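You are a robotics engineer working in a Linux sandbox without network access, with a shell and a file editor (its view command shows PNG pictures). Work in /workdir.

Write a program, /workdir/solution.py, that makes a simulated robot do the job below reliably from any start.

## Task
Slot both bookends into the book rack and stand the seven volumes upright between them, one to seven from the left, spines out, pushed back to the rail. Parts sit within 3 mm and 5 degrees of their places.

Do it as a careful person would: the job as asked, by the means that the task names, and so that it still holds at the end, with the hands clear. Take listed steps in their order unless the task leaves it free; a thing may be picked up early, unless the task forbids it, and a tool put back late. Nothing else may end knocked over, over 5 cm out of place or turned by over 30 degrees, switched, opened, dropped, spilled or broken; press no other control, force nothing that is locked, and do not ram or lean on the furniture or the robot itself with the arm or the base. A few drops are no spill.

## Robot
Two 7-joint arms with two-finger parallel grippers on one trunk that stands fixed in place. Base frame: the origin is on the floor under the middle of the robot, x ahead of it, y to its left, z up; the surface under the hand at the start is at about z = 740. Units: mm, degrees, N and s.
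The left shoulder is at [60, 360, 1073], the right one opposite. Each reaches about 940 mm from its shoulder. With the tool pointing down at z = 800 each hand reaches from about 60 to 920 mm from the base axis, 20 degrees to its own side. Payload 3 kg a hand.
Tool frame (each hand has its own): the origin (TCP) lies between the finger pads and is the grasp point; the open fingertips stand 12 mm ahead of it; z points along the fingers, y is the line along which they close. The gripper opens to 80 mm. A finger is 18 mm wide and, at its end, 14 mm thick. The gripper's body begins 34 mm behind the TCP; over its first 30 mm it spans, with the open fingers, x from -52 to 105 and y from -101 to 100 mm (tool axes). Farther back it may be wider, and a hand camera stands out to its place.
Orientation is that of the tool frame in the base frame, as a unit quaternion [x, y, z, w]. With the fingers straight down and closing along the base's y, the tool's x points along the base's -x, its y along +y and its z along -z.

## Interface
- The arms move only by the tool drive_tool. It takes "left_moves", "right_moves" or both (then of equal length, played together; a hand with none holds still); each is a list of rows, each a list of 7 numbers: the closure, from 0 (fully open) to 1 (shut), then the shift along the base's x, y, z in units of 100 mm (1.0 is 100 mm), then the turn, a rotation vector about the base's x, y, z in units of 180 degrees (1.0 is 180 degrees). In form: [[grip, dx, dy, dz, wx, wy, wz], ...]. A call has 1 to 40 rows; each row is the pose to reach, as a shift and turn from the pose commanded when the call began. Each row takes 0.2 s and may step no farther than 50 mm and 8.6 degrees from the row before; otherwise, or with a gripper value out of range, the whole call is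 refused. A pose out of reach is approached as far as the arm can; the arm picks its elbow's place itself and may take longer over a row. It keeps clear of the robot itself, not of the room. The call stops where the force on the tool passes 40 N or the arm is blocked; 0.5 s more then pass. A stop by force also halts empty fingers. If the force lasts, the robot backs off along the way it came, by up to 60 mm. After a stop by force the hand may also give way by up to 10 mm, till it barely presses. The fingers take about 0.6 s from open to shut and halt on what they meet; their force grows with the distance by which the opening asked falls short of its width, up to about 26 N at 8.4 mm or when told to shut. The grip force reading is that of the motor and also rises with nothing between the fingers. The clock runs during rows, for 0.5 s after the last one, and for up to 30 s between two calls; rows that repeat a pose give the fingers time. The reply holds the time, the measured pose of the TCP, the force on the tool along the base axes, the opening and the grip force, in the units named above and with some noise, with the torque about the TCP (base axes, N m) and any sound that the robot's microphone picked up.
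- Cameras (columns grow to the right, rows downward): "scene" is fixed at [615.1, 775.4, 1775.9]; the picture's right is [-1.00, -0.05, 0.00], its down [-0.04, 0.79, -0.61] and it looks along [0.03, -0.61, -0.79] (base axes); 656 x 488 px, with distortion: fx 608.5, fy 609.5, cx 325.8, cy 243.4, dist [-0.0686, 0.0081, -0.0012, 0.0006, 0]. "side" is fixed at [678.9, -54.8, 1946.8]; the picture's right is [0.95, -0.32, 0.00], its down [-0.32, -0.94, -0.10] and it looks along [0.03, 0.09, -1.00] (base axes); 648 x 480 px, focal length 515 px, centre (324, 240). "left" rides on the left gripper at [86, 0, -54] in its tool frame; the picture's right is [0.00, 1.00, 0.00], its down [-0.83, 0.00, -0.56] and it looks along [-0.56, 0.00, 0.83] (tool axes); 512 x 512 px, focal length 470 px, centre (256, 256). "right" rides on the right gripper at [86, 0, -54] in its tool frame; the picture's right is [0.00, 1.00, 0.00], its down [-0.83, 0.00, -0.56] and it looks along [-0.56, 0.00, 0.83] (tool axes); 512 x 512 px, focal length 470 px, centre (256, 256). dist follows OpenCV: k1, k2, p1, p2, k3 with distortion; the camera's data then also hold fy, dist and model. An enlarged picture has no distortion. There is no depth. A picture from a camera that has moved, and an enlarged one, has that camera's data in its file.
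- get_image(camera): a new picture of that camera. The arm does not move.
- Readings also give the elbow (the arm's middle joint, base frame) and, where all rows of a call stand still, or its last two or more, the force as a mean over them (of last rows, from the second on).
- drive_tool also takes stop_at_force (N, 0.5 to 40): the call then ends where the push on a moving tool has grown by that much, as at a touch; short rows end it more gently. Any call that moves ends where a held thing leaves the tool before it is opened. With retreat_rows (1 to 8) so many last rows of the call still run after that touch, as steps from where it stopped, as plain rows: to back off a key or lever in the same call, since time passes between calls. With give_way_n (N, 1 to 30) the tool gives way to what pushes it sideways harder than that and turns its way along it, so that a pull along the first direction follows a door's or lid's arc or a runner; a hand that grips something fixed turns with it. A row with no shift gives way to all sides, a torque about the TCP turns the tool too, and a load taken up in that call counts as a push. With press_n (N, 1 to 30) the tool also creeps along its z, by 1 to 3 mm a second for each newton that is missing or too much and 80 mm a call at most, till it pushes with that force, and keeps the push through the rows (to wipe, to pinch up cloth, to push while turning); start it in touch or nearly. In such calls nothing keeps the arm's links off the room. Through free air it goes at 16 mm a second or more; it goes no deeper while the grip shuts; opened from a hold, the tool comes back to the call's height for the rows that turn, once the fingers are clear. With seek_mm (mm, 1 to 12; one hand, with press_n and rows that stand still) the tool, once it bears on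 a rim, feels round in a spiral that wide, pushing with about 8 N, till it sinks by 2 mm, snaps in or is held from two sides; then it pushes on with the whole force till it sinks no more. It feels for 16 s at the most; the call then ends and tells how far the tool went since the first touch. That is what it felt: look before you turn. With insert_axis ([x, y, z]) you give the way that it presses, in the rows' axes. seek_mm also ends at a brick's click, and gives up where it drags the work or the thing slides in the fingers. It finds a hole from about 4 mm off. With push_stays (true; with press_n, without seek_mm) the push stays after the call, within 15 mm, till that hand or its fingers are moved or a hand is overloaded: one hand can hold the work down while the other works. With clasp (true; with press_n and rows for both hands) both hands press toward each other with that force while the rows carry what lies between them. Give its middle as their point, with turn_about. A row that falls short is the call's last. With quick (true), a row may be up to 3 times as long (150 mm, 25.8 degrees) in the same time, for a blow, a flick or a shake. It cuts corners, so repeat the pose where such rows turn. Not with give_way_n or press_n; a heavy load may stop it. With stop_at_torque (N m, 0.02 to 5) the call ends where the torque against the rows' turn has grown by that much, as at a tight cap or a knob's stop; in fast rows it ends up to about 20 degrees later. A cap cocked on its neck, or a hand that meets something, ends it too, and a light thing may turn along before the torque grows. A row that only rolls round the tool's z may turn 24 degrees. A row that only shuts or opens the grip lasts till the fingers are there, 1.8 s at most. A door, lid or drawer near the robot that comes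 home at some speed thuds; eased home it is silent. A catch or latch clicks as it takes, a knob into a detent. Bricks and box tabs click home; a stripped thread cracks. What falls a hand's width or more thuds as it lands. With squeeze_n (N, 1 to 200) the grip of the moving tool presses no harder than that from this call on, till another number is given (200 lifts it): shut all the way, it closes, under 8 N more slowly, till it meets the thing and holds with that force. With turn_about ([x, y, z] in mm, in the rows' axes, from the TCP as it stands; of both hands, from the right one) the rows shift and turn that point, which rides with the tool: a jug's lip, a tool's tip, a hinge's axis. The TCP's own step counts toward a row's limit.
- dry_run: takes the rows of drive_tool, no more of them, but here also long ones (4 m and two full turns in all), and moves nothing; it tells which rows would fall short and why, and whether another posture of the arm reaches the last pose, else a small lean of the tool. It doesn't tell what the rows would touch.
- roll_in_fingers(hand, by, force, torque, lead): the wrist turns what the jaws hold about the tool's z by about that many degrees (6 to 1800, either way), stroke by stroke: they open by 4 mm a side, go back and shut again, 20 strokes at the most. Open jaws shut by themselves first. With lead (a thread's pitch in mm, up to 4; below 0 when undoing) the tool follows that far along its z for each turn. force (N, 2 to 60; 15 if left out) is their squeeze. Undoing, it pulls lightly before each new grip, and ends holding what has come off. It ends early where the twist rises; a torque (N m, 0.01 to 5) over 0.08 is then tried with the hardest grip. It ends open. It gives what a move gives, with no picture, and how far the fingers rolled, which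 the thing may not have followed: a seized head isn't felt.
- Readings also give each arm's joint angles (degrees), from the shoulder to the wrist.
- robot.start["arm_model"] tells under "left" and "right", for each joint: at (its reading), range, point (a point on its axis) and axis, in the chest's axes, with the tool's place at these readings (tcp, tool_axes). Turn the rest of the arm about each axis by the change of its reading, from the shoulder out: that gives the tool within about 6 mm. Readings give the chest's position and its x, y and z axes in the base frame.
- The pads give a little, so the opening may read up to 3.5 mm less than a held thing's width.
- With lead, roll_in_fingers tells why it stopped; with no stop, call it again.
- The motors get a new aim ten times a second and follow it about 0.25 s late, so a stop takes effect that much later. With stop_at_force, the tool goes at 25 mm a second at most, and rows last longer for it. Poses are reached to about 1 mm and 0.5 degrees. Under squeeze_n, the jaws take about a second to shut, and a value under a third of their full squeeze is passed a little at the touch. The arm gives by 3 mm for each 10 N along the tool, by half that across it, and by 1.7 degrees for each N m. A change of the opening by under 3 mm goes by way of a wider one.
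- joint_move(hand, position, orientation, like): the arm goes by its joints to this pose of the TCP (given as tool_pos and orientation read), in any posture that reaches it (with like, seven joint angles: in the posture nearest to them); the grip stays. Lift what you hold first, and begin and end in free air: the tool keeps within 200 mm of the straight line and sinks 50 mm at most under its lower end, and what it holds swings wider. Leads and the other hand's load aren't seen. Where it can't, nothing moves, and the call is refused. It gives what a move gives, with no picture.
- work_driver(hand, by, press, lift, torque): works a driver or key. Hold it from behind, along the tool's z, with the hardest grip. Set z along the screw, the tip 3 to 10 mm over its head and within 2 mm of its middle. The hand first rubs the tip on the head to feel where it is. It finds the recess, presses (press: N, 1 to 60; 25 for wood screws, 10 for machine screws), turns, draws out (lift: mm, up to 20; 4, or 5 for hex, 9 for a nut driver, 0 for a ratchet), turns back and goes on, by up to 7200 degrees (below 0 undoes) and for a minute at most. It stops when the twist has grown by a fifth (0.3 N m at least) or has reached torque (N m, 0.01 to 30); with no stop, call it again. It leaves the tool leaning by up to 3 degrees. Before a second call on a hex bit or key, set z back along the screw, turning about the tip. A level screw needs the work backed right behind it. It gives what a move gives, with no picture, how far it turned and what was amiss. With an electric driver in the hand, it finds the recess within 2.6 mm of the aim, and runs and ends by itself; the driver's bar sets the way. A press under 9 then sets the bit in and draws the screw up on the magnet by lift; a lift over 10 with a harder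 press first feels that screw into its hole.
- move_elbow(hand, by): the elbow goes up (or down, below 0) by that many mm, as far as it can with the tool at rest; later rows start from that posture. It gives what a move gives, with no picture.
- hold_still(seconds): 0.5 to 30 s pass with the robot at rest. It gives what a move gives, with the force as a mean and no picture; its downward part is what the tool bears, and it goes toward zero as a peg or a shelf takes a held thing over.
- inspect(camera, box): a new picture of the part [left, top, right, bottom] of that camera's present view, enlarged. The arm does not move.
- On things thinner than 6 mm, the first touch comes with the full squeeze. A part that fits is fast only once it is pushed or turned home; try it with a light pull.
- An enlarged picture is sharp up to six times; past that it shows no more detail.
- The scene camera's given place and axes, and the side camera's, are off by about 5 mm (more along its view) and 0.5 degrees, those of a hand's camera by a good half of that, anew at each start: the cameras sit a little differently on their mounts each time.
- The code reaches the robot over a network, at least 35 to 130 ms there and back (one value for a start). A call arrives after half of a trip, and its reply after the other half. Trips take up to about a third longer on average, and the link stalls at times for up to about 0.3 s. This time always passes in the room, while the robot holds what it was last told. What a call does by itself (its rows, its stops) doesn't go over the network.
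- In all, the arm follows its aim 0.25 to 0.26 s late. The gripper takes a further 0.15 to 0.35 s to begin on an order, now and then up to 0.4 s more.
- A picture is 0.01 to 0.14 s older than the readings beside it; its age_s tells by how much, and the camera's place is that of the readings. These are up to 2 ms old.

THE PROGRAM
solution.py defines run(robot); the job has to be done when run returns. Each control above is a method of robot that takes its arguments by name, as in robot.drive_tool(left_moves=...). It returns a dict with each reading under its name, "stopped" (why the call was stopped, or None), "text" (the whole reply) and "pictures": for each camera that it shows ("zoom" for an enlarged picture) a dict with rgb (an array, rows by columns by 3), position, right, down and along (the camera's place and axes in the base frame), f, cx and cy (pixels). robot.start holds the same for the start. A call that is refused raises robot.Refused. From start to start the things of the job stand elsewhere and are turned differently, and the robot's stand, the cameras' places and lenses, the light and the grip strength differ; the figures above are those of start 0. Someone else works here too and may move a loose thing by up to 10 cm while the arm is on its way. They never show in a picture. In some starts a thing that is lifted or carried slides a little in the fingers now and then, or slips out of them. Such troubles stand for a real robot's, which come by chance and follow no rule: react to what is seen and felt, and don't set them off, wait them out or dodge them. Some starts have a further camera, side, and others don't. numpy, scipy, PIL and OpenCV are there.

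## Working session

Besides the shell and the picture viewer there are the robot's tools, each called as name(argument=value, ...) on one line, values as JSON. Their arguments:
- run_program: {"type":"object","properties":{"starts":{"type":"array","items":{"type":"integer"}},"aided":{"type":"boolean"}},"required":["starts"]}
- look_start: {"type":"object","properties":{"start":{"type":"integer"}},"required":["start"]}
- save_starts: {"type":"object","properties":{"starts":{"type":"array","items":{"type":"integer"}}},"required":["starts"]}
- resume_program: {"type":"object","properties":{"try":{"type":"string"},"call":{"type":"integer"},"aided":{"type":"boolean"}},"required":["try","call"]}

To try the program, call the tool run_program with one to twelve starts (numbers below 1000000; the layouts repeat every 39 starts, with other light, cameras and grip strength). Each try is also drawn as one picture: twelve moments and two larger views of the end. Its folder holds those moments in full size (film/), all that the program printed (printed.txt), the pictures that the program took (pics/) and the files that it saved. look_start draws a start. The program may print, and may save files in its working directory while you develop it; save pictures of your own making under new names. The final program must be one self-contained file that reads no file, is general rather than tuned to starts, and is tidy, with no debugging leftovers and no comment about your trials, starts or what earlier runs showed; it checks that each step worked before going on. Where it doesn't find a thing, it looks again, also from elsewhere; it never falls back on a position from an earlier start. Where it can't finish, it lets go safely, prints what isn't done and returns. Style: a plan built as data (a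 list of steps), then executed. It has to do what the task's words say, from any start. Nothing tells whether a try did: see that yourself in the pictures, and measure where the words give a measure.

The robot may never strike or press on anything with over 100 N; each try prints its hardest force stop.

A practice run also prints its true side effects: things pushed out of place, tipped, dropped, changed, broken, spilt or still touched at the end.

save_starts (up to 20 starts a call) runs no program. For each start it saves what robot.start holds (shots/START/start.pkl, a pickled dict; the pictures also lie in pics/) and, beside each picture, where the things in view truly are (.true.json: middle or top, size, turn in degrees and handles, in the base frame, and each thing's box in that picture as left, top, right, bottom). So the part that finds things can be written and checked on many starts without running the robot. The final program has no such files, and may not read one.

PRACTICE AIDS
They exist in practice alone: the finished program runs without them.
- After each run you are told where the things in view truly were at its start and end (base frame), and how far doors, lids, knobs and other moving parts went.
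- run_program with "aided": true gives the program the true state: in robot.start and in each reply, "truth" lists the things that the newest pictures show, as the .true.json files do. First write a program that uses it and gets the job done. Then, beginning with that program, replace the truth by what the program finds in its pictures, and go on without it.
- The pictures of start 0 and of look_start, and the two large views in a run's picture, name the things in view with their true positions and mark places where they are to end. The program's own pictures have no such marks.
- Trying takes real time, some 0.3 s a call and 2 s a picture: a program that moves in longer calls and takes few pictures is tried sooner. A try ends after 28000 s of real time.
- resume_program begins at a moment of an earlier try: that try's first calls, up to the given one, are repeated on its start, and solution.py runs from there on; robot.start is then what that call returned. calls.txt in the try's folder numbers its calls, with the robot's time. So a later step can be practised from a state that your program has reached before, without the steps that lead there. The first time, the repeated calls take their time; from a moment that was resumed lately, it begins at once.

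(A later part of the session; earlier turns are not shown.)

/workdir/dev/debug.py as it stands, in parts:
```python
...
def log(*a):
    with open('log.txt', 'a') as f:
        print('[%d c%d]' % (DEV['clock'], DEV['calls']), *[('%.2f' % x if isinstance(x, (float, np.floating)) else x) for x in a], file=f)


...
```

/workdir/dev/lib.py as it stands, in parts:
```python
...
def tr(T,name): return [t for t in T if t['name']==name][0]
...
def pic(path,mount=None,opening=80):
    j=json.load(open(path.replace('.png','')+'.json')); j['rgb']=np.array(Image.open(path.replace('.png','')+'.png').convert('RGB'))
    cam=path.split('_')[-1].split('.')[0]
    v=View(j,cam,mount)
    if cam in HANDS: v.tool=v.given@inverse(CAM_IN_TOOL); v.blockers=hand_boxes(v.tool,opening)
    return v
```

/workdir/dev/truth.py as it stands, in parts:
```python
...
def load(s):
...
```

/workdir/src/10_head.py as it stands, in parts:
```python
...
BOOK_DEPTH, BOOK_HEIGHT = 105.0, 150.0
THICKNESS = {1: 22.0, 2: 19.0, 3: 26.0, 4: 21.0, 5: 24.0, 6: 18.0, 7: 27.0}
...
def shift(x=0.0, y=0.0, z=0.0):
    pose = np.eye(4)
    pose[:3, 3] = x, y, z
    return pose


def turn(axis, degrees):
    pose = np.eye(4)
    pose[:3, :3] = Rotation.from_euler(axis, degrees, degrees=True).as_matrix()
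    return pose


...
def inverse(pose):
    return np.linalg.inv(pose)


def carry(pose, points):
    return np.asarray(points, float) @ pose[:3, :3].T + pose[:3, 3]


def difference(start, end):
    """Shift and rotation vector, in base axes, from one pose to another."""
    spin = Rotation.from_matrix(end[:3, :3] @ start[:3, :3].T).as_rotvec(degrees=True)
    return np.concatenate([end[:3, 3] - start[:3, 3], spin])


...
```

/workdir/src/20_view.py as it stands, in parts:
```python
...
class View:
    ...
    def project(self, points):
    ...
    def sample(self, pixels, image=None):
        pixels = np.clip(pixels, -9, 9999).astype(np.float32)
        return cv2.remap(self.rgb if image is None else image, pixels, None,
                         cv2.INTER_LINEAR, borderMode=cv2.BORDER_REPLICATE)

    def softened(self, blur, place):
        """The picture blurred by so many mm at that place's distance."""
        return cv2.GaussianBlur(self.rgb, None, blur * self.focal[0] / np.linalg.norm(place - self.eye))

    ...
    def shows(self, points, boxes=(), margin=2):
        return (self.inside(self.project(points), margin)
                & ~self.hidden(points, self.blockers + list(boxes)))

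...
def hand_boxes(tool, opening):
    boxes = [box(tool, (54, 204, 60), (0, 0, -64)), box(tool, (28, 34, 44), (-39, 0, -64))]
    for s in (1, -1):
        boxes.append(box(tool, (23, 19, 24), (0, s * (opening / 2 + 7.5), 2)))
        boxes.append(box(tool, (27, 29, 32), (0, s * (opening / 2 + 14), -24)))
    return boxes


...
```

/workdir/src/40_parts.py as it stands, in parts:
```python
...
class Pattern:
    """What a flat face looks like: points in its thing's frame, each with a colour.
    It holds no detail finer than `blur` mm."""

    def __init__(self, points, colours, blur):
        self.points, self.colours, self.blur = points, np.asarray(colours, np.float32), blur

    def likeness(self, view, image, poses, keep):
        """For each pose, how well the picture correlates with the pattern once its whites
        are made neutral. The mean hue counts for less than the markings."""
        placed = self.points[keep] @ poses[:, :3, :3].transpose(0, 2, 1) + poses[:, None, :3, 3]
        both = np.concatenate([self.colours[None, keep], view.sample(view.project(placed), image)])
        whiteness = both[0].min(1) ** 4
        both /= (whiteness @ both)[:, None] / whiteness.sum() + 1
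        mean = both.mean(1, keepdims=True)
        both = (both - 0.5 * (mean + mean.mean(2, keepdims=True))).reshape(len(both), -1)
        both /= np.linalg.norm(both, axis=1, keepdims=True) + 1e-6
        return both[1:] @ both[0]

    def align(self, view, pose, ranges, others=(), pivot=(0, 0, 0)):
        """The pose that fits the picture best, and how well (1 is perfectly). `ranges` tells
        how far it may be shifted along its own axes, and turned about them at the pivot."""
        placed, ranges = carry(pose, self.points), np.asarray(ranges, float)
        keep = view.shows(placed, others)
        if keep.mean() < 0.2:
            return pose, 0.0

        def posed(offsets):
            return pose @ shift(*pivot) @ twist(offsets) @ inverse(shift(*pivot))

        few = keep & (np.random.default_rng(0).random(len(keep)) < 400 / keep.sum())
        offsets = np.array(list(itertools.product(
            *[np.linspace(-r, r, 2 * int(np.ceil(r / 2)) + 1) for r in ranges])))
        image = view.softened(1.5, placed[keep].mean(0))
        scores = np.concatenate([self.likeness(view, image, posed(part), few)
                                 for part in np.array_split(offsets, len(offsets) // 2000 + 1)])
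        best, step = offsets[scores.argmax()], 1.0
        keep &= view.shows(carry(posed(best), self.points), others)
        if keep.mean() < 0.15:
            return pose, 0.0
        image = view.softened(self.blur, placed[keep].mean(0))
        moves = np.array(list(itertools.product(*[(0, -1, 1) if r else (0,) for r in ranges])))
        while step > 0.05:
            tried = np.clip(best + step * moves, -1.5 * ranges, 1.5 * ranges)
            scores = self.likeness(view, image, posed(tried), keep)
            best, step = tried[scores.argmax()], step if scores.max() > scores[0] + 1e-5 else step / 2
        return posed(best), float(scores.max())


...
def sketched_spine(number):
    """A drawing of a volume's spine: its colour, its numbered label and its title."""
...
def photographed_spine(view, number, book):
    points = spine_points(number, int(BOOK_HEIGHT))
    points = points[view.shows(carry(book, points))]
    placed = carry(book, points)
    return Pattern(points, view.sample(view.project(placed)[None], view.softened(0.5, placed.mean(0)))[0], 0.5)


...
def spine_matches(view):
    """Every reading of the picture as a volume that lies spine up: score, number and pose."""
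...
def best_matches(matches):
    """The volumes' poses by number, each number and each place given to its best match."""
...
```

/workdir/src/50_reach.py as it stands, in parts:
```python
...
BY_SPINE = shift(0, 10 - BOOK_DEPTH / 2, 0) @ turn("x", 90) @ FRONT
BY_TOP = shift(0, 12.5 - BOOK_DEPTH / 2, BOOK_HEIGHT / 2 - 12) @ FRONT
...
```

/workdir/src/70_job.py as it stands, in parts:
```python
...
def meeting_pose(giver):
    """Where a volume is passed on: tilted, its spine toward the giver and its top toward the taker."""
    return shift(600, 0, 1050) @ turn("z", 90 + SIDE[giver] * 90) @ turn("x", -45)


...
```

```bash
cd /workdir; ls runs; for d in runs/016*; do echo $d; ls $d; done; for d in runs/016_*; do echo $d; grep -E "hold|TROUBLE" $d/log.txt | cut -c1-200; done; cat dev/debug.py dev/lib.py dev/sheet.py dev/build.py
```

```text
002_start1
004_start32
005_start32
006_start32
007_start32
008_start32
009_start40
009_start45
009_start50
009_start53
009_start56
009_start62
009_start72
009_start77
010_start32
011_start32
012_start1
012_start26
013_start1
013_start26
014_start1
014_start2
014_start26
014_start9
015_start9
016_start1
016_start2
016_start26
016_start3
016_start7
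016_start9
runs/016_start1
calls.txt
film
film.png
log.txt
pics
printed.txt
replies.txt
solution.py
truth_10.json
truth_111.json
truth_122.json
truth_125.json
truth_13.json
truth_144.json
truth_151.json
truth_161.json
truth_17.json
truth_171.json
truth_19.json
truth_191.json
truth_195.json
truth_199.json
truth_209.json
truth_21.json
truth_210.json
truth_217.json
truth_220.json
truth_222.json
truth_224.json
truth_227.json
truth_230.json
truth_232.json
truth_235.json
truth_236.json
truth_241.json
truth_243.json
truth_245.json
truth_248.json
truth_25.json
truth_250.json
truth_253.json
truth_256.json
truth_259.json
truth_260.json
truth_29.json
truth_34.json
truth_39.json
truth_5.json
truth_56.json
truth_59.json
truth_62.json
truth_67.json
truth_70.json
truth_72.json
truth_77.json
truth_8.json
truth_93.json
truth_96.json
runs/016_start2
calls.txt
film
film.png
log.txt
pics
printed.txt
replies.txt
solution.py
truth_100.json
truth_114.json
truth_121.json
truth_13.json
truth_130.json
truth_138.json
truth_15.json
truth_154.json
truth_156.json
truth_160.json
truth_169.json
truth_17.json
truth_180.json
truth_194.json
truth_197.json
truth_20.json
truth_202.json
truth_211.json
truth_212.json
truth_217.json
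truth_219.json
truth_221.json
truth_223.json
truth_225.json
truth_227.json
truth_23.json
truth_230.json
truth_232.json
truth_233.json
truth_238.json
truth_240.json
truth_242.json
truth_244.json
truth_247.json
truth_249.json
truth_251.json
truth_253.json
truth_254.json
truth_26.json
truth_29.json
truth_3.json
truth_47.json
truth_49.json
truth_5.json
truth_51.json
truth_55.json
truth_57.json
truth_59.json
truth_62.json
truth_7.json
truth_70.json
truth_73.json
truth_86.json
truth_9.json
truth_97.json
runs/016_start26
calls.txt
film
film.png
log.txt
pics
printed.txt
replies.txt
solution.py
truth_110.json
truth_115.json
truth_12.json
truth_124.json
truth_134.json
truth_14.json
truth_153.json
truth_155.json
truth_159.json
truth_168.json
truth_169.json
truth_176.json
truth_179.json
truth_18.json
truth_182.json
truth_185.json
truth_188.json
truth_191.json
truth_194.json
truth_196.json
truth_197.json
truth_203.json
truth_205.json
truth_207.json
truth_209.json
truth_21.json
truth_213.json
truth_216.json
truth_219.json
truth_221.json
truth_222.json
truth_23.json
truth_28.json
truth_33.json
truth_36.json
truth_41.json
truth_46.json
truth_6.json
truth_60.json
truth_63.json
truth_80.json
truth_9.json
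truth_94.json
truth_97.json
runs/016_start3
calls.txt
film
film.png
log.txt
pics
printed.txt
replies.txt
solution.py
truth_10.json
truth_101.json
truth_104.json
truth_118.json
truth_123.json
truth_13.json
truth_133.json
truth_141.json
truth_15.json
truth_162.json
truth_164.json
truth_167.json
truth_17.json
truth_175.json
truth_176.json
truth_182.json
truth_184.json
truth_186.json
truth_189.json
truth_193.json
truth_196.json
truth_199.json
truth_20.json
truth_202.json
truth_203.json
truth_209.json
truth_211.json
truth_213.json
truth_216.json
truth_219.json
truth_222.json
truth_225.json
truth_228.json
truth_229.json
truth_23.json
truth_26.json
truth_29.json
truth_3.json
truth_45.json
truth_47.json
truth_49.json
truth_53.json
truth_55.json
truth_57.json
truth_6.json
truth_60.json
truth_74.json
truth_77.json
truth_8.json
truth_91.json
runs/016_start7
calls.txt
film
film.png
log.txt
pics
printed.txt
replies.txt
solution.py
truth_105.json
truth_109.json
truth_11.json
truth_118.json
truth_129.json
truth_14.json
truth_154.json
truth_156.json
truth_16.json
truth_160.json
truth_169.json
truth_170.json
truth_178.json
truth_180.json
truth_182.json
truth_186.json
truth_189.json
truth_191.json
truth_194.json
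truth_196.json
truth_197.json
truth_20.json
truth_202.json
truth_205.json
truth_207.json
truth_210.json
truth_213.json
truth_217.json
truth_220.json
truth_223.json
truth_224.json
truth_23.json
truth_25.json
truth_30.json
truth_35.json
truth_39.json
truth_42.json
truth_46.json
truth_5.json
truth_50.json
truth_59.json
truth_6.json
truth_62.json
truth_79.json
truth_88.json
truth_9.json
truth_91.json
runs/016_start9
calls.txt
film
film.png
log.txt
pics
printed.txt
replies.txt
solution.py
truth_11.json
truth_112.json
truth_122.json
truth_125.json
truth_138.json
truth_144.json
truth_15.json
truth_154.json
truth_165.json
truth_17.json
truth_188.json
truth_19.json
truth_192.json
truth_201.json
truth_210.json
truth_211.json
truth_220.json
truth_223.json
truth_226.json
truth_230.json
truth_233.json
truth_236.json
truth_239.json
truth_24.json
truth_242.json
truth_243.json
truth_250.json
truth_253.json
truth_255.json
truth_258.json
truth_261.json
truth_264.json
truth_267.json
truth_270.json
truth_271.json
truth_29.json
truth_3.json
truth_32.json
truth_35.json
truth_4.json
truth_55.json
truth_58.json
truth_6.json
truth_60.json
truth_65.json
truth_67.json
truth_70.json
truth_75.json
truth_85.json
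truth_88.json
truth_9.json
runs/016_start1
[308 c161]   hold 0.80 [-0.6 -1.5  1.7  0.4] 22.00 MISS [ 0.7 -0.3 -2.1] yaw 0.1 tilt 45
[332 c171]   hold 0.97 [-0.4  1.4 -0.3 -0.1] 22.00 MISS [ 0.1 -0.3 -1.3] yaw 0.3 tilt 0
[409 c209]   hold 0.68 [ 0.7  0.5 -4.2 -0.9] 19.00 MISS [ 0.6 -3.   3.3] yaw -0.0 tilt 45
[409 c209] TROUBLE volume 2 is not seen in the left hand
[471 c235] TROUBLE volumes [5, 7] are not to be seen
[527 c259] TROUBLE volumes [5, 7] are not to be seen
runs/016_start2
[282 c130]   hold 0.83 [-0.4 -2.5  5.   0.7] 21.90 MISS [ 1.  -1.9 -6.2] yaw -0.4 tilt 45
[303 c138]   hold 0.98 [-0.5  1.5 -3.5 -0.4] 22.10 MISS [ 0.9 -0.8 -1.9] yaw -0.2 tilt 0
[369 c169]   hold 0.78 [ 0.   0.4 -1.5 -0.1] 18.60 MISS [-0.3 -0.1  0.6] yaw -0.6 tilt 45
[393 c180]   hold 0.97 [ 0.1 -1.5  2.   0.8] 18.90 MISS [ 0.5  0.1 -1.2] yaw 0.3 tilt 0
[459 c211]   hold 0.74 [-0.2 -1.6  2.5  0.3] 26.10 MISS [ 0.3 -1.2 -3.2] yaw 0.1 tilt 45
[459 c211] TROUBLE volume 3 is not seen in the right hand
[515 c232] TROUBLE volumes [4, 6] are not to be seen
[572 c253] TROUBLE volumes [4, 6] are not to be seen
runs/016_start26
[220 c124]   hold 0.88 [ 0.1 -1.4  1.5  0.1] 21.90 MISS [ 0.4  1.1 -1.9] yaw 0.4 tilt 45
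[243 c134]   hold 0.97 [0.8 1.1 0.3 0.3] 21.80 MISS [-0.1  0.3 -1.7] yaw 0.1 tilt 0
[312 c168]   hold 0.71 [ 0.7 -2.1  3.1  1. ] 18.70 MISS [ 0.9  0.9 -4.3] yaw 0.1 tilt 45
[312 c168] TROUBLE volume 2 is not seen in the left hand
[374 c196] TROUBLE volumes [5, 7] are not to be seen
[430 c221] TROUBLE volumes [5, 7] are not to be seen
runs/016_start3
[272 c133]   hold 0.82 [ 0.2 -1.   1.4  0.5] 21.90 MISS [-0.4 -0.6 -1.7] yaw -0.1 tilt 45
[293 c141]   hold 0.97 [-0.3 -0.  -0.2  0.4] 22.10 MISS [ 0.4  0.3 -1.8] yaw 0.2 tilt 0
[359 c175]   hold 0.74 [ 0.4 -2.8  5.1  1.5] 18.70 MISS [ 0.6  3.1 -6.7] yaw 0.3 tilt 45
[359 c175] TROUBLE volume 2 is not seen in the left hand
[418 c202] TROUBLE volumes [5] are not to be seen
[475 c228] TROUBLE volumes [5] are not to be seen
runs/016_start7
[216 c118]   hold 0.82 [-1.9 -2.4  4.7  1.4] 22.00 MISS [ 1.7 -3.2 -6.7] yaw 0.3 tilt 45
[241 c129]   hold 0.97 [-2.2  3.3 -4.8 -0.9] 22.00 MISS [ 0.4 -2.4 -0.7] yaw -0.3 tilt 1
[313 c169]   hold 0.69 [-0.8 -3.5  5.2  1.2] 19.10 MISS [-0.9  2.1 -7.1] yaw 0.1 tilt 45
[313 c169] TROUBLE volume 2 is not seen in the left hand
[374 c196] TROUBLE volumes [5, 7] are not to be seen
[432 c223] TROUBLE volumes [5, 7] are not to be seen
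runs/016_start9
[296 c154]   hold 0.84 [ 0.1 -1.3 -0.2  0.2] 21.90 MISS [-0.1  0.7 -0.8] yaw -0.5 tilt 45
[320 c165]   hold 0.98 [0.1 1.2 0.3 0.1] 21.60 MISS [ 0.1  0.5 -0.8] yaw 0.0 tilt 0
[395 c210]   hold 0.67 [ 0.8 -0.9  1.1  0.1] 19.30 MISS [ 0.7  0.8 -2.3] yaw 0.2 tilt 45
[395 c210] TROUBLE volume 2 is not seen in the left hand
[456 c242] TROUBLE volumes [5, 7] are not to be seen
[513 c270] TROUBLE volumes [5, 7] are not to be seen


np.set_printoptions(precision=1, suppress=True, linewidth=170)
NAMES = {1: 'red', 2: 'orange', 3: 'yellow', 4: 'green', 5: 'teal', 6: 'blue', 7: 'purple'}
DEV = {'truth': [], 'pics': 0, 'calls': 0, 'clock': 0}


def log(*a):
    with open('log.txt', 'a') as f:
        print('[%d c%d]' % (DEV['clock'], DEV['calls']), *[('%.2f' % x if isinstance(x, (float, np.floating)) else x) for x in a], file=f)


def true_of(name, near=None):
    name = NAMES[name] + ' volume' if name in NAMES else name
    ts = [t for t in DEV['truth'] if t['name'] == name]
    if near is not None:
        ts.sort(key=lambda t: np.linalg.norm(np.array(t['centre']) - near[:3, 3]))
    return ts[0] if ts else None


def miss(name, pose):
    t = true_of(name, pose)
    if t is None:
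        return ''
    d = pose[:3, 3] - t['centre'] + ((0, 0, 34) if name == 'book rack' else 0)
    return 'MISS %s yaw %.1f tilt %d' % (d, wrap(2 * (yaw_of(pose) - t['yaw'])) / 2, t['tilt'])


def xyz(pose):
    return np.array([*pose[:3, 3], yaw_of(pose)])


class Spy:
    def __init__(self, robot):
        self.robot, self.start, self.Refused = robot, robot.start, robot.Refused

    def __getattr__(self, name):
        def call(**kw):
            r = getattr(self.robot, name)(**kw)
            DEV['calls'] += 1
            DEV['clock'] = r.get('clock', DEV['clock'])
            if r.get('pictures'):
                DEV['pics'] += 1
                DEV['truth'] = r.get('truth') or []
            with open('replies.txt', 'a') as f:
                hs = [h for h in HANDS if h + '_moves' in kw]
                print(DEV['calls'], r.get('clock'), name, kw.get('camera', ''), *[(h[0], len(kw[h + '_moves']), r[h + '_tool_pos'], 'w', r[h + '_gripper_width'], r[h + '_grip_force'], 'F', r[h + '_ft_force'], 'T', r[h + '_torque']) for h in hs if h + '_tool_pos' in r], (r.get('stopped') or '')[:70], file=f)
                if r.get('pictures') and r.get('truth'):
                    import json
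                    json.dump(r['truth'], open('truth_%d.json' % DEV['calls'], 'w'))
            extra = [x for x in r['text'].split('\n') if 'sound' in x.lower() or 'microph' in x.lower() or 'heard' in x.lower()]
            if extra:
                log('SOUND', extra)
            if r.get('stopped') and 'as much as was asked' not in r['stopped']:
                log('STOP', r['stopped'][:200])
            return r
        return call


plain_run = run


def run(robot):
    plain_run(Spy(robot))

import glob,pickle,sys
src=''.join(open(f).read() for f in sorted(glob.glob('/workdir/src/*.py')))
exec(compile(src,'src','exec'))
np.set_printoptions(precision=2,suppress=True,linewidth=170)
from PIL import Image
CAM_IN_TOOL=shift(86,0,-54); CAM_IN_TOOL[:3,:3]=np.array([[0,1,0],[-.8277,0,-.5611],[-.5611,0,.8277]]).T
def ld(f,hand,mount=None,opening=80):
    p,T=pickle.load(open(f,'rb')); v=View(p,hand,mount); v.blockers=hand_boxes(v.given@inverse(CAM_IN_TOOL),opening); return v,T
def tr(T,name): return [t for t in T if t['name']==name][0]
import json,os
def pic(path,mount=None,opening=80):
    j=json.load(open(path.replace('.png','')+'.json')); j['rgb']=np.array(Image.open(path.replace('.png','')+'.png').convert('RGB'))
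    cam=path.split('_')[-1].split('.')[0]
    v=View(j,cam,mount)
    if cam in HANDS: v.tool=v.given@inverse(CAM_IN_TOOL); v.blockers=hand_boxes(v.tool,opening)
    return v
import sys,pickle,numpy as np,cv2
from PIL import Image
d=sys.argv[1]; names=sys.argv[3:]; cols=int(sys.argv[2])
ims=[]
for n in names:
    im=np.array(Image.open(f'{d}/{n}').convert('RGB')) if n.endswith(('.png','.jpg')) else pickle.load(open(f'{d}/{n}.pkl','rb'))[0]['rgb']
    ims.append(cv2.resize(im,(512,512)))
while len(ims)%cols: ims.append(np.zeros_like(ims[0]))
Image.fromarray(np.vstack([np.hstack(ims[i:i+cols]) for i in range(0,len(ims),cols)])).save('/workdir/pics/a.png')
import glob,sys,re
final='final' in sys.argv
files=sorted(glob.glob('/workdir/src/*.py'))
text=''.join(open(f).read() for f in files)
if final:
    text=''.join(l for l in text.splitlines(True) if not l.rstrip().endswith('# dev'))
else:
    text+=open('/workdir/dev/debug.py').read()
    for a in sys.argv[1:]: text+=open(a).read()
compile(text,'solution','exec')
open('/workdir/solution.py','w').write(text); print(len(text.splitlines()),'lines')
```

```bash
cd /workdir; ls runs/016_start26/pics | grep png | tr '\n' ' '; echo; cat runs/016_start26/log.txt | cut -c1-190; sed -n 160,172p runs/016_start26/calls.txt
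```

```text
000_left.png 000_right.png 000_scene.png 000_side.png 007_scene.png 011_left.png 014_left.png 017_left.png 022_right.png 025_right.png 028_right.png 034_left.png 040_right.png 044_left.png 051_right.png 057_left.png 074_left.png 078_left.png 100_right.png 116_right.png 120_right.png 135_right.png 140_right.png 151_left.png 163_left.png 185_left.png 187_left.png 191_left.png 202_right.png 203_scene.png 211_right.png 214_right.png 217_right.png 220_right.png 224_right.png 227_right.png 230_right.png 233_right.png 234_scene.png 240_right.png 242_right.png 244_right.png 246_right.png 251_right.png 254_right.png 257_right.png 260_right.png 261_scene.png 
[0 c0] == find the rack
[32 c23] measure 6 [696.  -41.6 740.  -91.1] 1.00 1.00 MISS [-1.   0.4  0. ] yaw -0.1 tilt 0 [-1.1  0.9 -3.8 -0.  -0.  -0.1] [ 2.3 -1.8  2.1  0.2 -0.3 -0.3]
[32 c23] == find the volumes
[54 c33] volumes 1 [-0.5  0.9  0.5]  2 [-0.6  0.5  0.5]  3 [-0.5  1.   0.5]  4 [-1.   1.8  0.5]  5 [-0.1  0.9  0.5]  6 [-0.4  1.1  0.5]  7 [-0.   0.2  0.5] 
[54 c33] == find the left bookend
[65 c36] bookend left 26.22 MISS [ 0.3 -0.   0.5] yaw -0.1 tilt 1
[65 c36] == find the right bookend
[73 c41] bookend right 25.70 MISS [-0.6  2.1  0.4] yaw 0.2 tilt 1
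[73 c41] == set the rack within reach
[73 c41] == slot the left bookend
[81 c46] bookend left 25.31 MISS [ 0.3 -0.2  0.5] yaw -0.1 tilt 1
[95 c55]   take left 0.80 2.30 [-0.2, -2.3, 1.4] [-0.34, -0.07, -0.13]
[103 c60]   rack [ 0.2  0.3 -0. ] 1.00 MISS [-0.6  0.2  0. ] yaw -0.1 tilt 0
[108 c63]   rack [-0.1 -0.6 -0.1] 0.98 MISS [-1.2  0.3  0. ] yaw -0.2 tilt 0
[108 c63]   tip -0.44 0.75 MISS [ 0.5 -0.  -0.3] yaw -0.1 tilt 0
[114 c68]   insert 0 -0.13 [0.2, -1.1, -2.1] [0.03, 0.04, 0.01]
[129 c73]   insert 1.20 18.78 [1.6, 1.8, -3.2] [0.06, -0.12, -0.05]
[134 c76] == slot the right bookend
[142 c80] bookend right 26.12 MISS [-0.1  2.2  0.4] yaw 0.2 tilt 1
[157 c90]   take right 0.48 1.80 [-0.9, 1.0, -0.6] [0.15, 0.01, 0.06]
[164 c94]   rack [0.3 0.5 0.1] 1.00 MISS [-0.7  0.   0. ] yaw -0.1 tilt 0
[169 c97]   rack [0.1 0.2 0.1] 1.00 MISS [-0.5 -0.1  0. ] yaw 0.0 tilt 0
[169 c97]   tip -0.36 1.25 MISS [ 1.9  0.5 -0.2] yaw -0.0 tilt 0
[185 c103]   insert 0 19.09 [1.2, 0.3, 0.4] [0.0, -0.07, -0.02]
[190 c106] == stand volume 1
[194 c110] volume 1 0.92 [ 1.1 -0.4 -0.1] MISS [0.6 0.5 0.5] yaw 0.4 tilt 90
[198 c115]   again 0.95 [ 0.5 -0.4 -0.4]
[204 c117]   take 1 1.10 21.90 [-0.6, -0.6, 0.1] [-0.06, -0.02, 0.01]
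[220 c124]   hold 0.88 [ 0.1 -1.4  1.5  0.1] 21.90 MISS [ 0.4  1.1 -1.9] yaw 0.4 tilt 45
[228 c127]   take 1 0.83 21.80 [-0.9, -0.3, 0.4] [-0.02, 0.06, -0.07]
[243 c134]   hold 0.97 [0.8 1.1 0.3 0.3] 21.80 MISS [-0.1  0.3 -1.7] yaw 0.1 tilt 0
[243 c134]   rack [-0.7 -0.3 -0.2] 1.00 MISS [-0.8  0.6  0. ] yaw -0.1 tilt 0
[264 c142]   down 3.80 [ 0.2 -0.2 -1. ] [-0.4, -0.5, -0.2] [0.02, 0.01, -0.04]
[275 c147]   push 18.18 [-0.2, 0.4, -1.0]
[279 c148]   push 0.85 [-0.3, -0.3, 0.7]
[284 c153]   rack [ 0.2 -0.6  0.1] 1.00 MISS [-1.4  0.4  0. ] yaw -0.0 tilt 0
[284 c153]   stands 1 0.97 [-0.5 -0.2  0.1] MISS [-0.8  0.7 -0. ] yaw -0.0 tilt 0
[284 c153] == stand volume 2
[287 c155] volume 2 0.86 [-0.2  0.1  0. ] MISS [-0.8  0.6  0.5] yaw -0.1 tilt 90
[290 c159]   again 0.93 [ 0.5  0.1 -0.6]
[296 c161]   take 2 -0.81 19.00 [-0.7, -2.6, 0.3] [-0.16, -0.02, 0.01]
[312 c168]   hold 0.71 [ 0.7 -2.1  3.1  1. ] 18.70 MISS [ 0.9  0.9 -4.3] yaw 0.1 tilt 45
[312 c168] TROUBLE volume 2 is not seen in the left hand
[337 c182] measure 3 [696.  -41.7 740.  -91.1] 1.00 0.00 MISS [-1.   0.3  0. ] yaw -0.1 tilt 0 [-1.1  0.9 -3.8 -0.  -0.  -0.1] [ 2.3 -1.8  2.1  0.2 -0.3 -0.3]
[374 c196] TROUBLE volumes [5, 7] are not to be seen
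[393 c207] measure 3 [696.  -41.4 740.  -91.1] 0.97 0.00 MISS [-1.   0.6  0. ] yaw -0.1 tilt 0 [-1.1  0.9 -3.8 -0.  -0.  -0.1] [ 2.3 -1.8  2.1  0.2 -0.3 -0.3]
[430 c221] TROUBLE volumes [5, 7] are not to be seen
160 295.3 s drive_tool
161 296.9 s drive_tool
162 298.6 s drive_tool
163 300.6 s drive_tool
164 305.6 s drive_tool
165 306.8 s drive_tool
166 311.7 s drive_tool
167 312.7 s drive_tool
168 312.8 s get_image
169 313.6 s get_image
170 318.4 s drive_tool
171 323.6 s drive_tool
172 324.6 s drive_tool
```

```bash
cd /workdir; python dev/sheet.py runs/016_start26/pics 3 135_right.png 140_right.png 151_left.png 187_left.png 191_left.png 202_right.png; cat runs/016_start26/pics/202_right.json | head -c 600
```

```text
{"position": [600.2, -30.8, 1261.2], "right": [1.0, 0.0012, -0.0018], "down": [0.0008, -0.9819, -0.1895], "along": [-0.002, 0.1895, -0.9819], "f": 469.8, "cx": 256.0, "cy": 256.0, "age_s": 0.033}
```

View /workdir/pics/a.png

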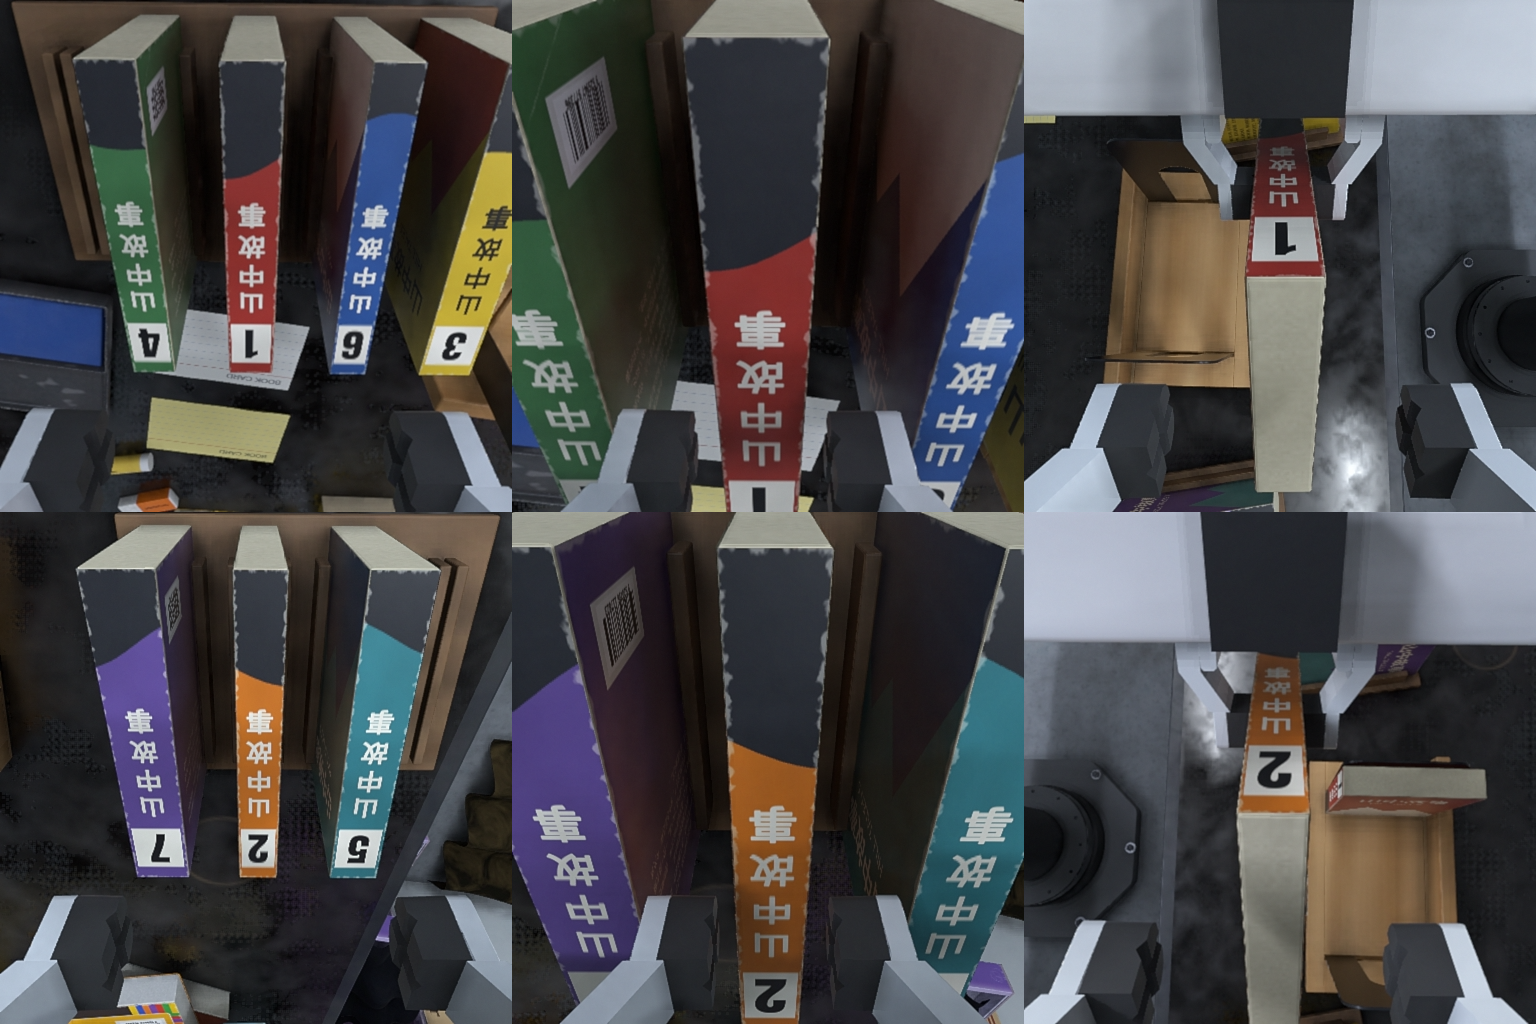

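```bash
cd /workdir; cat > dev/t_hold.py <<'EOF'
exec(open('/workdir/dev/lib.py').read())
import re
NAMES = {1: 'red', 2: 'orange', 3: 'yellow', 4: 'green', 5: 'teal', 6: 'blue', 7: 'purple'}
def cases(prefix='016'):
    out=[]
    for d in sorted(glob.glob(f'/workdir/runs/{prefix}_*')):
        calls=[l.split() for l in open(d+'/calls.txt') if l[0].isdigit()]
        pics=sorted(f for f in glob.glob(d+'/pics/*.png') if not os.path.basename(f).startswith('000'))
        gi=[int(c[0]) for c in calls if c[3] in('get_image',)]
        assert len(gi)==len(pics),(len(gi),len(pics))
        P=dict(zip(gi,pics)); mounts={}
        for l in open(d+'/log.txt'):
            m=re.match(r'\[\d+ c(\d+)\] +(\w+)',l)
            if not m: continue
            c=int(m[1])
            if m[2]=='measure':
                a=re.findall(r'\[([^\]]*)\]',l); mounts={'left':np.array(a[-2].split(),float),'right':np.array(a[-1].split(),float)}
            if m[2]=='volume':
                n=int(l.split()[3]); cam=P[c].split('_')[-1][:-4]
                v=pic(P[c],mounts[cam],60); T=json.load(open(f'{d}/truth_{c}.json')); t=tr(T,NAMES[n]+' volume')
                ms=best_matches(spine_matches(v))
                book,s=sketched_spine(n).align(v,ms[n],(10,0,10,0,4,0))
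                pat=photographed_spine(v,n,book); giver=cam
            if m[2]=='hold' and 'tilt 45' in l:
                cam=P[c].split('_')[-1][:-4]; v=pic(P[c],mounts[cam],THICKNESS[n]+30)
                t=tr(json.load(open(f'{d}/truth_{c}.json')),NAMES[n]+' volume')
                true=meeting_pose(giver).copy(); true[:3,3]=t['centre']
                v.blockers+=hand_boxes(true@BY_SPINE,THICKNESS[n])
                out.append((d,n,pat,v,true))
    return out
if __name__=='__main__':
    C=cases(); 
    rows=[]
    for d,n,pat,v,true in C:
        keep=v.shows(carry(true,pat.points))
        img=v.sample(v.project(carry(true,pat.points))[None])[0]*keep[:,None]
        w=int(THICKNESS[n]); 
        im=np.zeros((150,60,3),np.uint8)
        r=(75-pat.points[:,2]).astype(int); c=(pat.points[:,0]+w/2).astype(int)
        im[r,c]=pat.colours; im[r,c+28]=img
        rows.append(im)
    Image.fromarray(cv2.resize(np.hstack(rows),None,fx=2,fy=2)).save('/workdir/pics/a.png')
EOF
python dev/t_hold.py
```

```text
(no output)
```

View /workdir/pics/a.png

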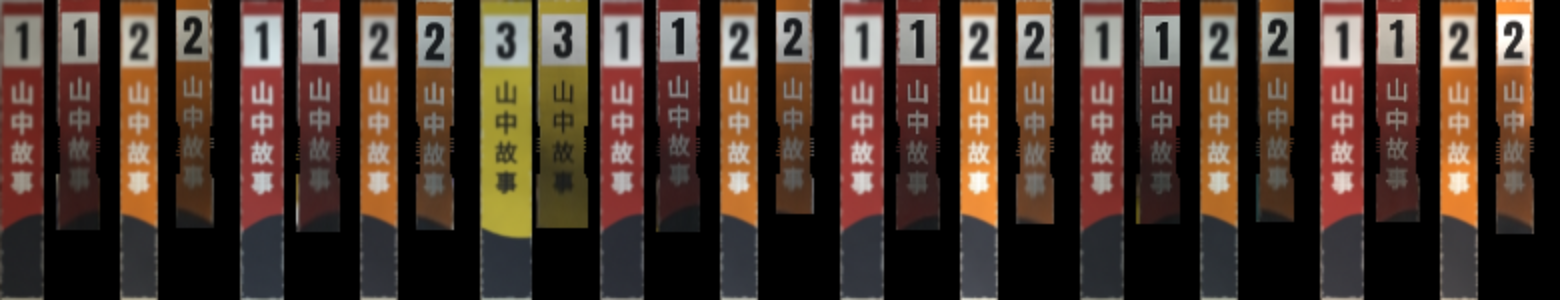

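```bash
cd /workdir; cat > dev/t_hold2.py <<'EOF'
__name__='x'
exec(open('/workdir/dev/t_hold.py').read())
C=cases()
old=Pattern.likeness
def make(deg):
  def likeness(self, view, image, poses, keep):
        placed = self.points[keep] @ poses[:, :3, :3].transpose(0, 2, 1) + poses[:, None, :3, 3]
        both = np.concatenate([self.colours[None, keep], view.sample(view.project(placed), image)])
        slope = np.vander(self.points[keep, 2] / BOOK_HEIGHT, deg)
        light = both.mean(2)
        both /= np.maximum(light @ np.linalg.pinv(slope * light[0, :, None]).T @ slope.T, 0.05)[..., None]
        whiteness = both[0].min(1) ** 4
        both /= (whiteness @ both)[:, None] / whiteness.sum() + 1
        mean = both.mean(1, keepdims=True)
        both = (both - 0.5 * (mean + mean.mean(2, keepdims=True))).reshape(len(both), -1)
        both /= np.linalg.norm(both, axis=1, keepdims=True) + 1e-6
        return both[1:] @ both[0]
  return likeness
import time
for name,f in (('old',old),('lin',make(2)),('quad',make(3))):
    Pattern.likeness=f; print(name); t0=time.time()
    for d,n,pat,v,true in C:
        g=true@shift(0,3,-4)@shift(*BY_SPINE[:3,3])@turn('x',5)@shift(*-BY_SPINE[:3,3])
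        book,_=pat.align(v,g,(0,10,12,16,0,0),pivot=BY_SPINE[:3,3])
        book,s=pat.align(v,book,(1.5,2,2,2,0,0),pivot=BY_SPINE[:3,3])
        print(d[-7:],n,'%.2f'%s,difference(np.eye(4),inverse(true@BY_TOP)@book@BY_TOP)[[1,0,2,4]], end=' | ' if n==1 else '\n')
    print(time.time()-t0)
EOF
python dev/t_hold2.py
```

```text
old
_start1 1 0.81 [-0.69 -2.84  2.74  0.88] | _start1 2 0.71 [ 1.   -0.41 -2.1  -0.12]
_start2 1 0.84 [-0.75 -4.1   5.23  1.  ] | _start2 2 0.77 [ 0.25  1.18 -1.57 -0.31]
_start2 3 0.75 [-0.44 -1.31  1.63  0.44]
start26 1 0.87 [-0.12 -2.86  2.28  0.31] | start26 2 0.71 [ 0.94 -3.69  3.56  1.06]
_start3 1 0.82 [ 0.44 -1.54  1.42  0.81] | _start3 2 0.70 [ 0.25 -3.08  4.59  1.19]
_start7 1 0.81 [-1.87 -7.68 11.75  2.56] | _start7 2 0.67 [-1.12 -8.71 11.8   2.38]
_start9 1 0.84 [ 0.5  -2.76  3.01  0.56] | _start9 2 0.65 [ 0.63 -2.65  3.78  0.69]
12.490874290466309
lin
_start1 1 0.89 [-0.62 -2.7   2.52  0.88] | _start1 2 0.88 [ 1.25 -6.16  6.54  2.  ]
_start2 1 0.91 [-0.81 -7.2  10.1   2.13] | _start2 2 0.90 [ 0.25 -1.87  3.16  0.88]
_start2 3 0.93 [-0.56 -3.14  4.43  1.06]
start26 1 0.92 [-0.19 -3.18  2.74  0.44] | start26 2 0.91 [ 0.81 -6.96  8.23  2.31]
_start3 1 0.91 [ 0.5  -3.17  3.94  1.44] | _start3 2 0.92 [ 0.25 -4.5   6.7   1.88]
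_start7 1 0.93 [-1.75 -4.59  6.94  1.56] | _start7 2 0.89 [-1.06 -9.12 12.43  2.69]
_start9 1 0.93 [ 0.5  -3.7   4.37  1.  ] | _start9 2 0.82 [ 0.56 -3.18  4.53  1.06]
20.015334606170654
quad
_start1 1 0.92 [-0.62 -5.14  6.37  1.69] | _start1 2 0.93 [ 1.19 -5.67  5.82  1.75]
_start2 1 0.95 [-0.81 -4.06  5.17  1.06] | _start2 2 0.94 [ 0.25 -1.58  2.71  0.69]
_start2 3 0.96 [-0.5  -2.44  3.38  0.88]
start26 1 0.95 [-0.12 -2.89  2.31  0.38] | start26 2 0.93 [ 0.81 -6.67  7.81  2.25]
_start3 1 0.93 [ 0.44 -1.76  1.74  0.94] | _start3 2 0.94 [ 0.25 -3.01  4.39  1.31]
_start7 1 0.92 [-1.87 -8.84 13.7   2.94] | _start7 2 0.91 [-1.06 -9.04 12.42  2.56]
_start9 1 0.95 [ 0.56 -2.76  2.97  0.69] | _start9 2 0.91 [ 0.5  -0.91  0.89  0.31]
21.46393585205078
```

```bash
cd /workdir; python - <<'EOF'
s=open('dev/t_hold2.py').read()
s=s[:s.index('import time')]
s+='''
import time
Pattern.likeness=make(3)
for margin,rx,blur in ((0,2,.5),(1.5,2,.5),(2.5,2,.5),(1.5,2,.8)):
    print(margin,rx,blur); t0=time.time(); E=[]
    for d,n,pat,v,true in C:
        k=np.abs(pat.points[:,0])<THICKNESS[n]/2-margin
        pat=Pattern(pat.points[k],pat.colours[k],blur)
        g=true@shift(0,3,-4)@shift(*BY_SPINE[:3,3])@turn('x',5)@shift(*-BY_SPINE[:3,3])
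        book,_=pat.align(v,g,(0,10,12,16,0,0),pivot=BY_SPINE[:3,3])
        book,s=pat.align(v,book,(2,6,6,2,0,0),pivot=BY_SPINE[:3,3])
        E.append([s,*difference(np.eye(4),inverse(true@BY_TOP)@book@BY_TOP)[[1,0,2,4]]])
    print(np.array(E).T, time.time()-t0)
'''
open('dev/t_hold3.py','w').write(s)
EOF
python dev/t_hold3.py
```

```text
0 2 0.5
[[ 0.93  0.93  0.95  0.94  0.96  0.95  0.95  0.93  0.94  0.94  0.94  0.95  0.91]
 [-0.62  1.19 -0.81  0.25 -0.5  -0.12  0.94  0.44  0.25 -1.75 -1.19  0.56  0.5 ]
 [-4.35 -5.19 -4.31 -1.58 -2.44 -2.89 -3.24 -1.76 -3.01 -4.91 -5.05 -2.76 -0.91]
 [ 5.08  5.11  5.62  2.71  3.38  2.31  2.79  1.74  4.39  7.42  6.18  2.97  0.89]
 [ 1.44  1.63  1.13  0.69  0.88  0.38  1.06  0.94  1.31  1.69  1.31  0.69  0.31]] 28.2149395942688
1.5 2 0.5
[[ 0.95  0.94  0.96  0.95  0.96  0.96  0.95  0.94  0.95  0.96  0.94  0.96  0.93]
 [-0.75  0.94 -0.75  0.25 -0.5  -0.19  0.81  0.5   0.19 -1.75 -1.19  0.5   0.56]
 [ 1.74  1.96 -5.56 -1.33 -1.33 -3.31 -5.4  -1.91 -4.39 -4.8  -6.59 -3.66 -1.39]
 [-4.44 -5.9   7.53  2.28  1.58  2.97  5.97  1.99  6.49  7.34  8.54  4.3   1.64]
 [-0.5  -0.62  1.63  0.63  0.5   0.56  1.81  1.    1.81  1.63  1.88  1.    0.5 ]] 18.544204235076904
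2.5 2 0.5
[[ 0.95  0.93  0.96  0.94  0.96  0.96  0.95  0.94  0.95  0.96  0.94  0.95  0.93]
 [-0.75  0.94 -0.69  0.25 -0.56 -0.19  0.88  0.5   0.19 -1.69 -1.19  0.5   0.56]
 [ 2.49  2.35 -5.61 -1.39 -1.33 -0.77 -3.67 -1.84 -4.39  2.51 -6.84 -4.07 -1.24]
 [-5.59 -6.45  7.66  2.34  1.58 -1.11  3.4   1.86  6.47 -4.19  8.89  4.95  1.4 ]
 [-0.75 -0.75  1.63  0.69  0.5  -0.25  1.25  1.    1.81 -0.69  1.94  1.13  0.44]] 13.491495609283447
1.5 2 0.8
[[ 0.94  0.93  0.95  0.94  0.95  0.95  0.94  0.93  0.94  0.95  0.93  0.95  0.91]
 [-0.75  0.94 -0.75  0.25 -0.5  -0.12  0.81  0.44  0.19 -1.81 -1.19  0.5   0.63]
 [ 0.45  2.18 -5.68 -1.6  -1.33 -3.8  -4.63 -1.84 -5.05 -4.76 -6.62 -2.41 -1.91]
 [-2.42 -6.21  7.73  2.72  1.58  3.73  4.81  1.87  7.52  7.25  8.56  2.45  2.44]
 [-0.06 -0.69  1.69  0.75  0.5   0.75  1.56  1.    2.    1.69  1.88  0.63  0.69]] 19.433475017547607
```

```bash
cd /workdir; python - <<'EOF'
p='src/40_parts.py'
s=open(p).read()
s=s.replace('''        """For each pose, how well the picture correlates with the pattern once its whites
        are made neutral. The mean hue counts for less than the markings."""
        placed = self.points[keep] @ poses[:, :3, :3].transpose(0, 2, 1) + poses[:, None, :3, 3]
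        both = np.concatenate([self.colours[None, keep], view.sample(view.project(placed), image)])
''','''        """For each pose, how well the picture correlates with the pattern once its light is
        evened and its whites are made neutral. The mean hue counts for less than the markings."""
        placed = self.points[keep] @ poses[:, :3, :3].transpose(0, 2, 1) + poses[:, None, :3, 3]
        both = np.concatenate([self.colours[None, keep], view.sample(view.project(placed), image)])
        light, slopes = both.mean(2), np.vander(self.points[keep, 2] / BOOK_HEIGHT, self.shading + 1)
        both /= np.maximum(light @ np.linalg.pinv(slopes * light[0, :, None]).T @ slopes.T, 0.05)[..., None]
''')
s=s.replace('''    It holds no detail finer than `blur` mm."""

    def __init__(self, points, colours, blur):
        self.points, self.colours, self.blur = points, np.asarray(colours, np.float32), blur
''','''    It holds no detail finer than `blur` mm. Light may vary along z as a curve of the order `shading`."""

    def __init__(self, points, colours, blur, shading=0):
        self.points, self.colours = points, np.asarray(colours, np.float32)
        self.blur, self.shading = blur, shading
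''')
s=s.replace('''        how far it may be shifted along its own axes, and turned about them at the pivot."""''','''        how far it may be shifted along its own axes, and turned about them at the pivot.
        Of poses that fit about equally well, the nearest is taken."""''')
s=s.replace('''        few = keep &''','''        def merit(offsets, keep):
            return self.likeness(view, image, posed(offsets), keep) - 3e-4 * (offsets ** 2).sum(1)

        few = keep &''')
s=s.replace('''        scores = np.concatenate([self.likeness(view, image, posed(part), few)
                                 for part in np.array_split(offsets, len(offsets) // 2000 + 1)])''','''        scores = np.concatenate([merit(part, few) for part in np.array_split(offsets, len(offsets) // 2000 + 1)])''')
s=s.replace('''            scores = self.likeness(view, image, posed(tried), keep)
''','''            scores = merit(tried, keep)
''')
s=s.replace('''        return posed(best), float(scores.max())''','''        return posed(best), float(self.likeness(view, image, posed([best]), keep)[0])''')
s=s.replace('''view.softened(0.5, placed.mean(0)))[0], 0.5)''','''view.softened(0.5, placed.mean(0)))[0], 0.5, 2)''')
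open(p,'w').write(s)
EOF
cat > dev/t_hold3.py <<'EOF'
__name__='x'
exec(open('/workdir/dev/t_hold.py').read())
C=cases()
import time
for off in ((0,0,0),(3,-4,5),(8,0,0),(0,8,0),(0,0,10),(0,0,-10),(-6,6,0)):
    print(off); t0=time.time(); E=[]
    for d,n,pat,v,true in C:
        g=true@shift(0,*off[:2])@shift(*BY_SPINE[:3,3])@turn('x',off[2])@shift(*-BY_SPINE[:3,3])
        book,_=pat.align(v,g,(0,10,12,16,0,0),pivot=BY_SPINE[:3,3])
        book,s=pat.align(v,book,(2,2,2,2,0,0),pivot=BY_SPINE[:3,3])
        E.append([s,*difference(np.eye(4),inverse(true@BY_TOP)@book@BY_TOP)[[0,2,4]]])
    print(np.array(E).T.round(1), time.time()-t0)
EOF
python dev/t_hold3.py
```

```text
(0, 0, 0)
[[ 0.9  0.9  0.9  0.9  1.   1.   0.9  0.9  0.9  1.   0.9  0.9  0.9]
 [-2.2 -1.4 -2.6 -0.1 -1.4 -1.4 -4.3 -0.7 -0.7 -1.2 -5.8 -2.2 -0.1]
 [ 1.7 -0.7  2.8  0.4  1.8 -0.1  4.4 -0.   0.8  1.7  7.4  2.1 -0.5]
 [ 0.8  0.4  0.6  0.2  0.6 -0.1  1.4  0.6  0.6  0.5  1.6  0.5  0.1]] 11.978452205657959
(3, -4, 5)
[[ 0.9  0.9  1.   0.9  1.   1.   0.9  0.9  0.9  1.   0.9  0.9  0.9]
 [-3.9 -3.1 -4.1 -1.5 -2.5 -2.8 -4.3 -1.7 -2.  -2.7 -6.2 -3.1 -1.3]
 [ 4.3  1.8  5.2  2.6  3.4  2.2  4.4  1.7  2.8  3.9  7.9  3.5  1.4]
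 [ 1.3  0.9  1.1  0.7  0.9  0.4  1.4  0.9  1.   0.9  1.7  0.8  0.4]] 13.649771213531494
(8, 0, 0)
[[ 0.9  0.9  1.   0.9  1.   1.   0.9  0.9  0.9  1.   0.9  0.9  0.9]
 [-3.2 -3.4 -3.2 -0.7 -1.8 -1.9 -4.7 -0.9 -2.2 -2.8 -5.8 -2.8 -0.9]
 [ 3.3  2.4  3.9  1.2  2.3  0.7  5.   0.3  3.2  4.2  7.3  3.   0.9]
 [ 1.1  1.1  0.8  0.4  0.6  0.1  1.6  0.7  1.1  1.   1.6  0.7  0.3]] 12.937328577041626
(0, 8, 0)
[[ 0.9  0.9  0.9  0.9  1.   1.   0.9  0.9  0.9  0.9  0.9  0.9  0.9]
 [-1.1  0.7 -0.6  0.6 -0.5 -0.1 -2.1 -0.  -0.4 -0.  -3.  -0.5  0.7]
 [-0.  -4.  -0.3 -0.7  0.2 -2.1  1.2 -1.   0.3 -0.2  2.9 -0.4 -1.8]
 [ 0.4 -0.2 -0.1  0.   0.3 -0.4  0.7  0.4  0.4  0.1  0.7 -0.1 -0.1]] 15.73570704460144
(0, 0, 10)
[[ 0.9  0.9  0.9  0.9  1.   1.   0.9  0.9  0.9  1.   0.9  0.9  0.9]
 [-1.9 -0.1 -2.6 -0.5 -1.  -1.5 -3.1 -0.9 -0.8 -0.6 -4.4 -1.5 -0.2]
 [ 1.1 -2.8  2.9  1.   1.   0.   2.6  0.3  1.   0.7  5.1  1.2 -0.4]
 [ 0.6  0.   0.6  0.4  0.4 -0.1  1.   0.7  0.6  0.3  1.1  0.2  0.1]] 14.071088075637817
(0, 0, -10)
[[ 0.9  0.9  1.   0.9  1.   1.   0.9  0.9  0.9  1.   0.9  0.9  0.9]
 [-3.2 -2.4 -3.3 -0.6 -1.8 -1.6 -4.5 -1.5 -1.6 -2.4 -6.  -2.8 -1.2]
 [ 3.2  0.7  3.9  1.1  2.4  0.2  4.7  1.3  2.3  3.5  7.6  3.   1.4]
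 [ 1.1  0.7  0.8  0.4  0.7 -0.   1.5  0.9  0.9  0.8  1.6  0.7  0.4]] 12.637789011001587
(-6, 6, 0)
[[ 0.9  0.9  0.9  0.9  1.   1.   0.9  0.9  0.9  0.9  0.9  0.9  0.9]
 [-1.2  0.1 -1.   0.9 -0.1 -0.3 -2.1  0.  -0.4 -0.1 -3.7 -0.3  0.8]
 [ 0.1 -3.1  0.3 -1.3 -0.3 -1.8  1.  -1.2  0.3  0.   4.1 -0.8 -2. ]
 [ 0.4 -0.1  0.1 -0.1  0.1 -0.4  0.7  0.4  0.4  0.1  0.9 -0.1 -0.2]] 18.480451822280884
```

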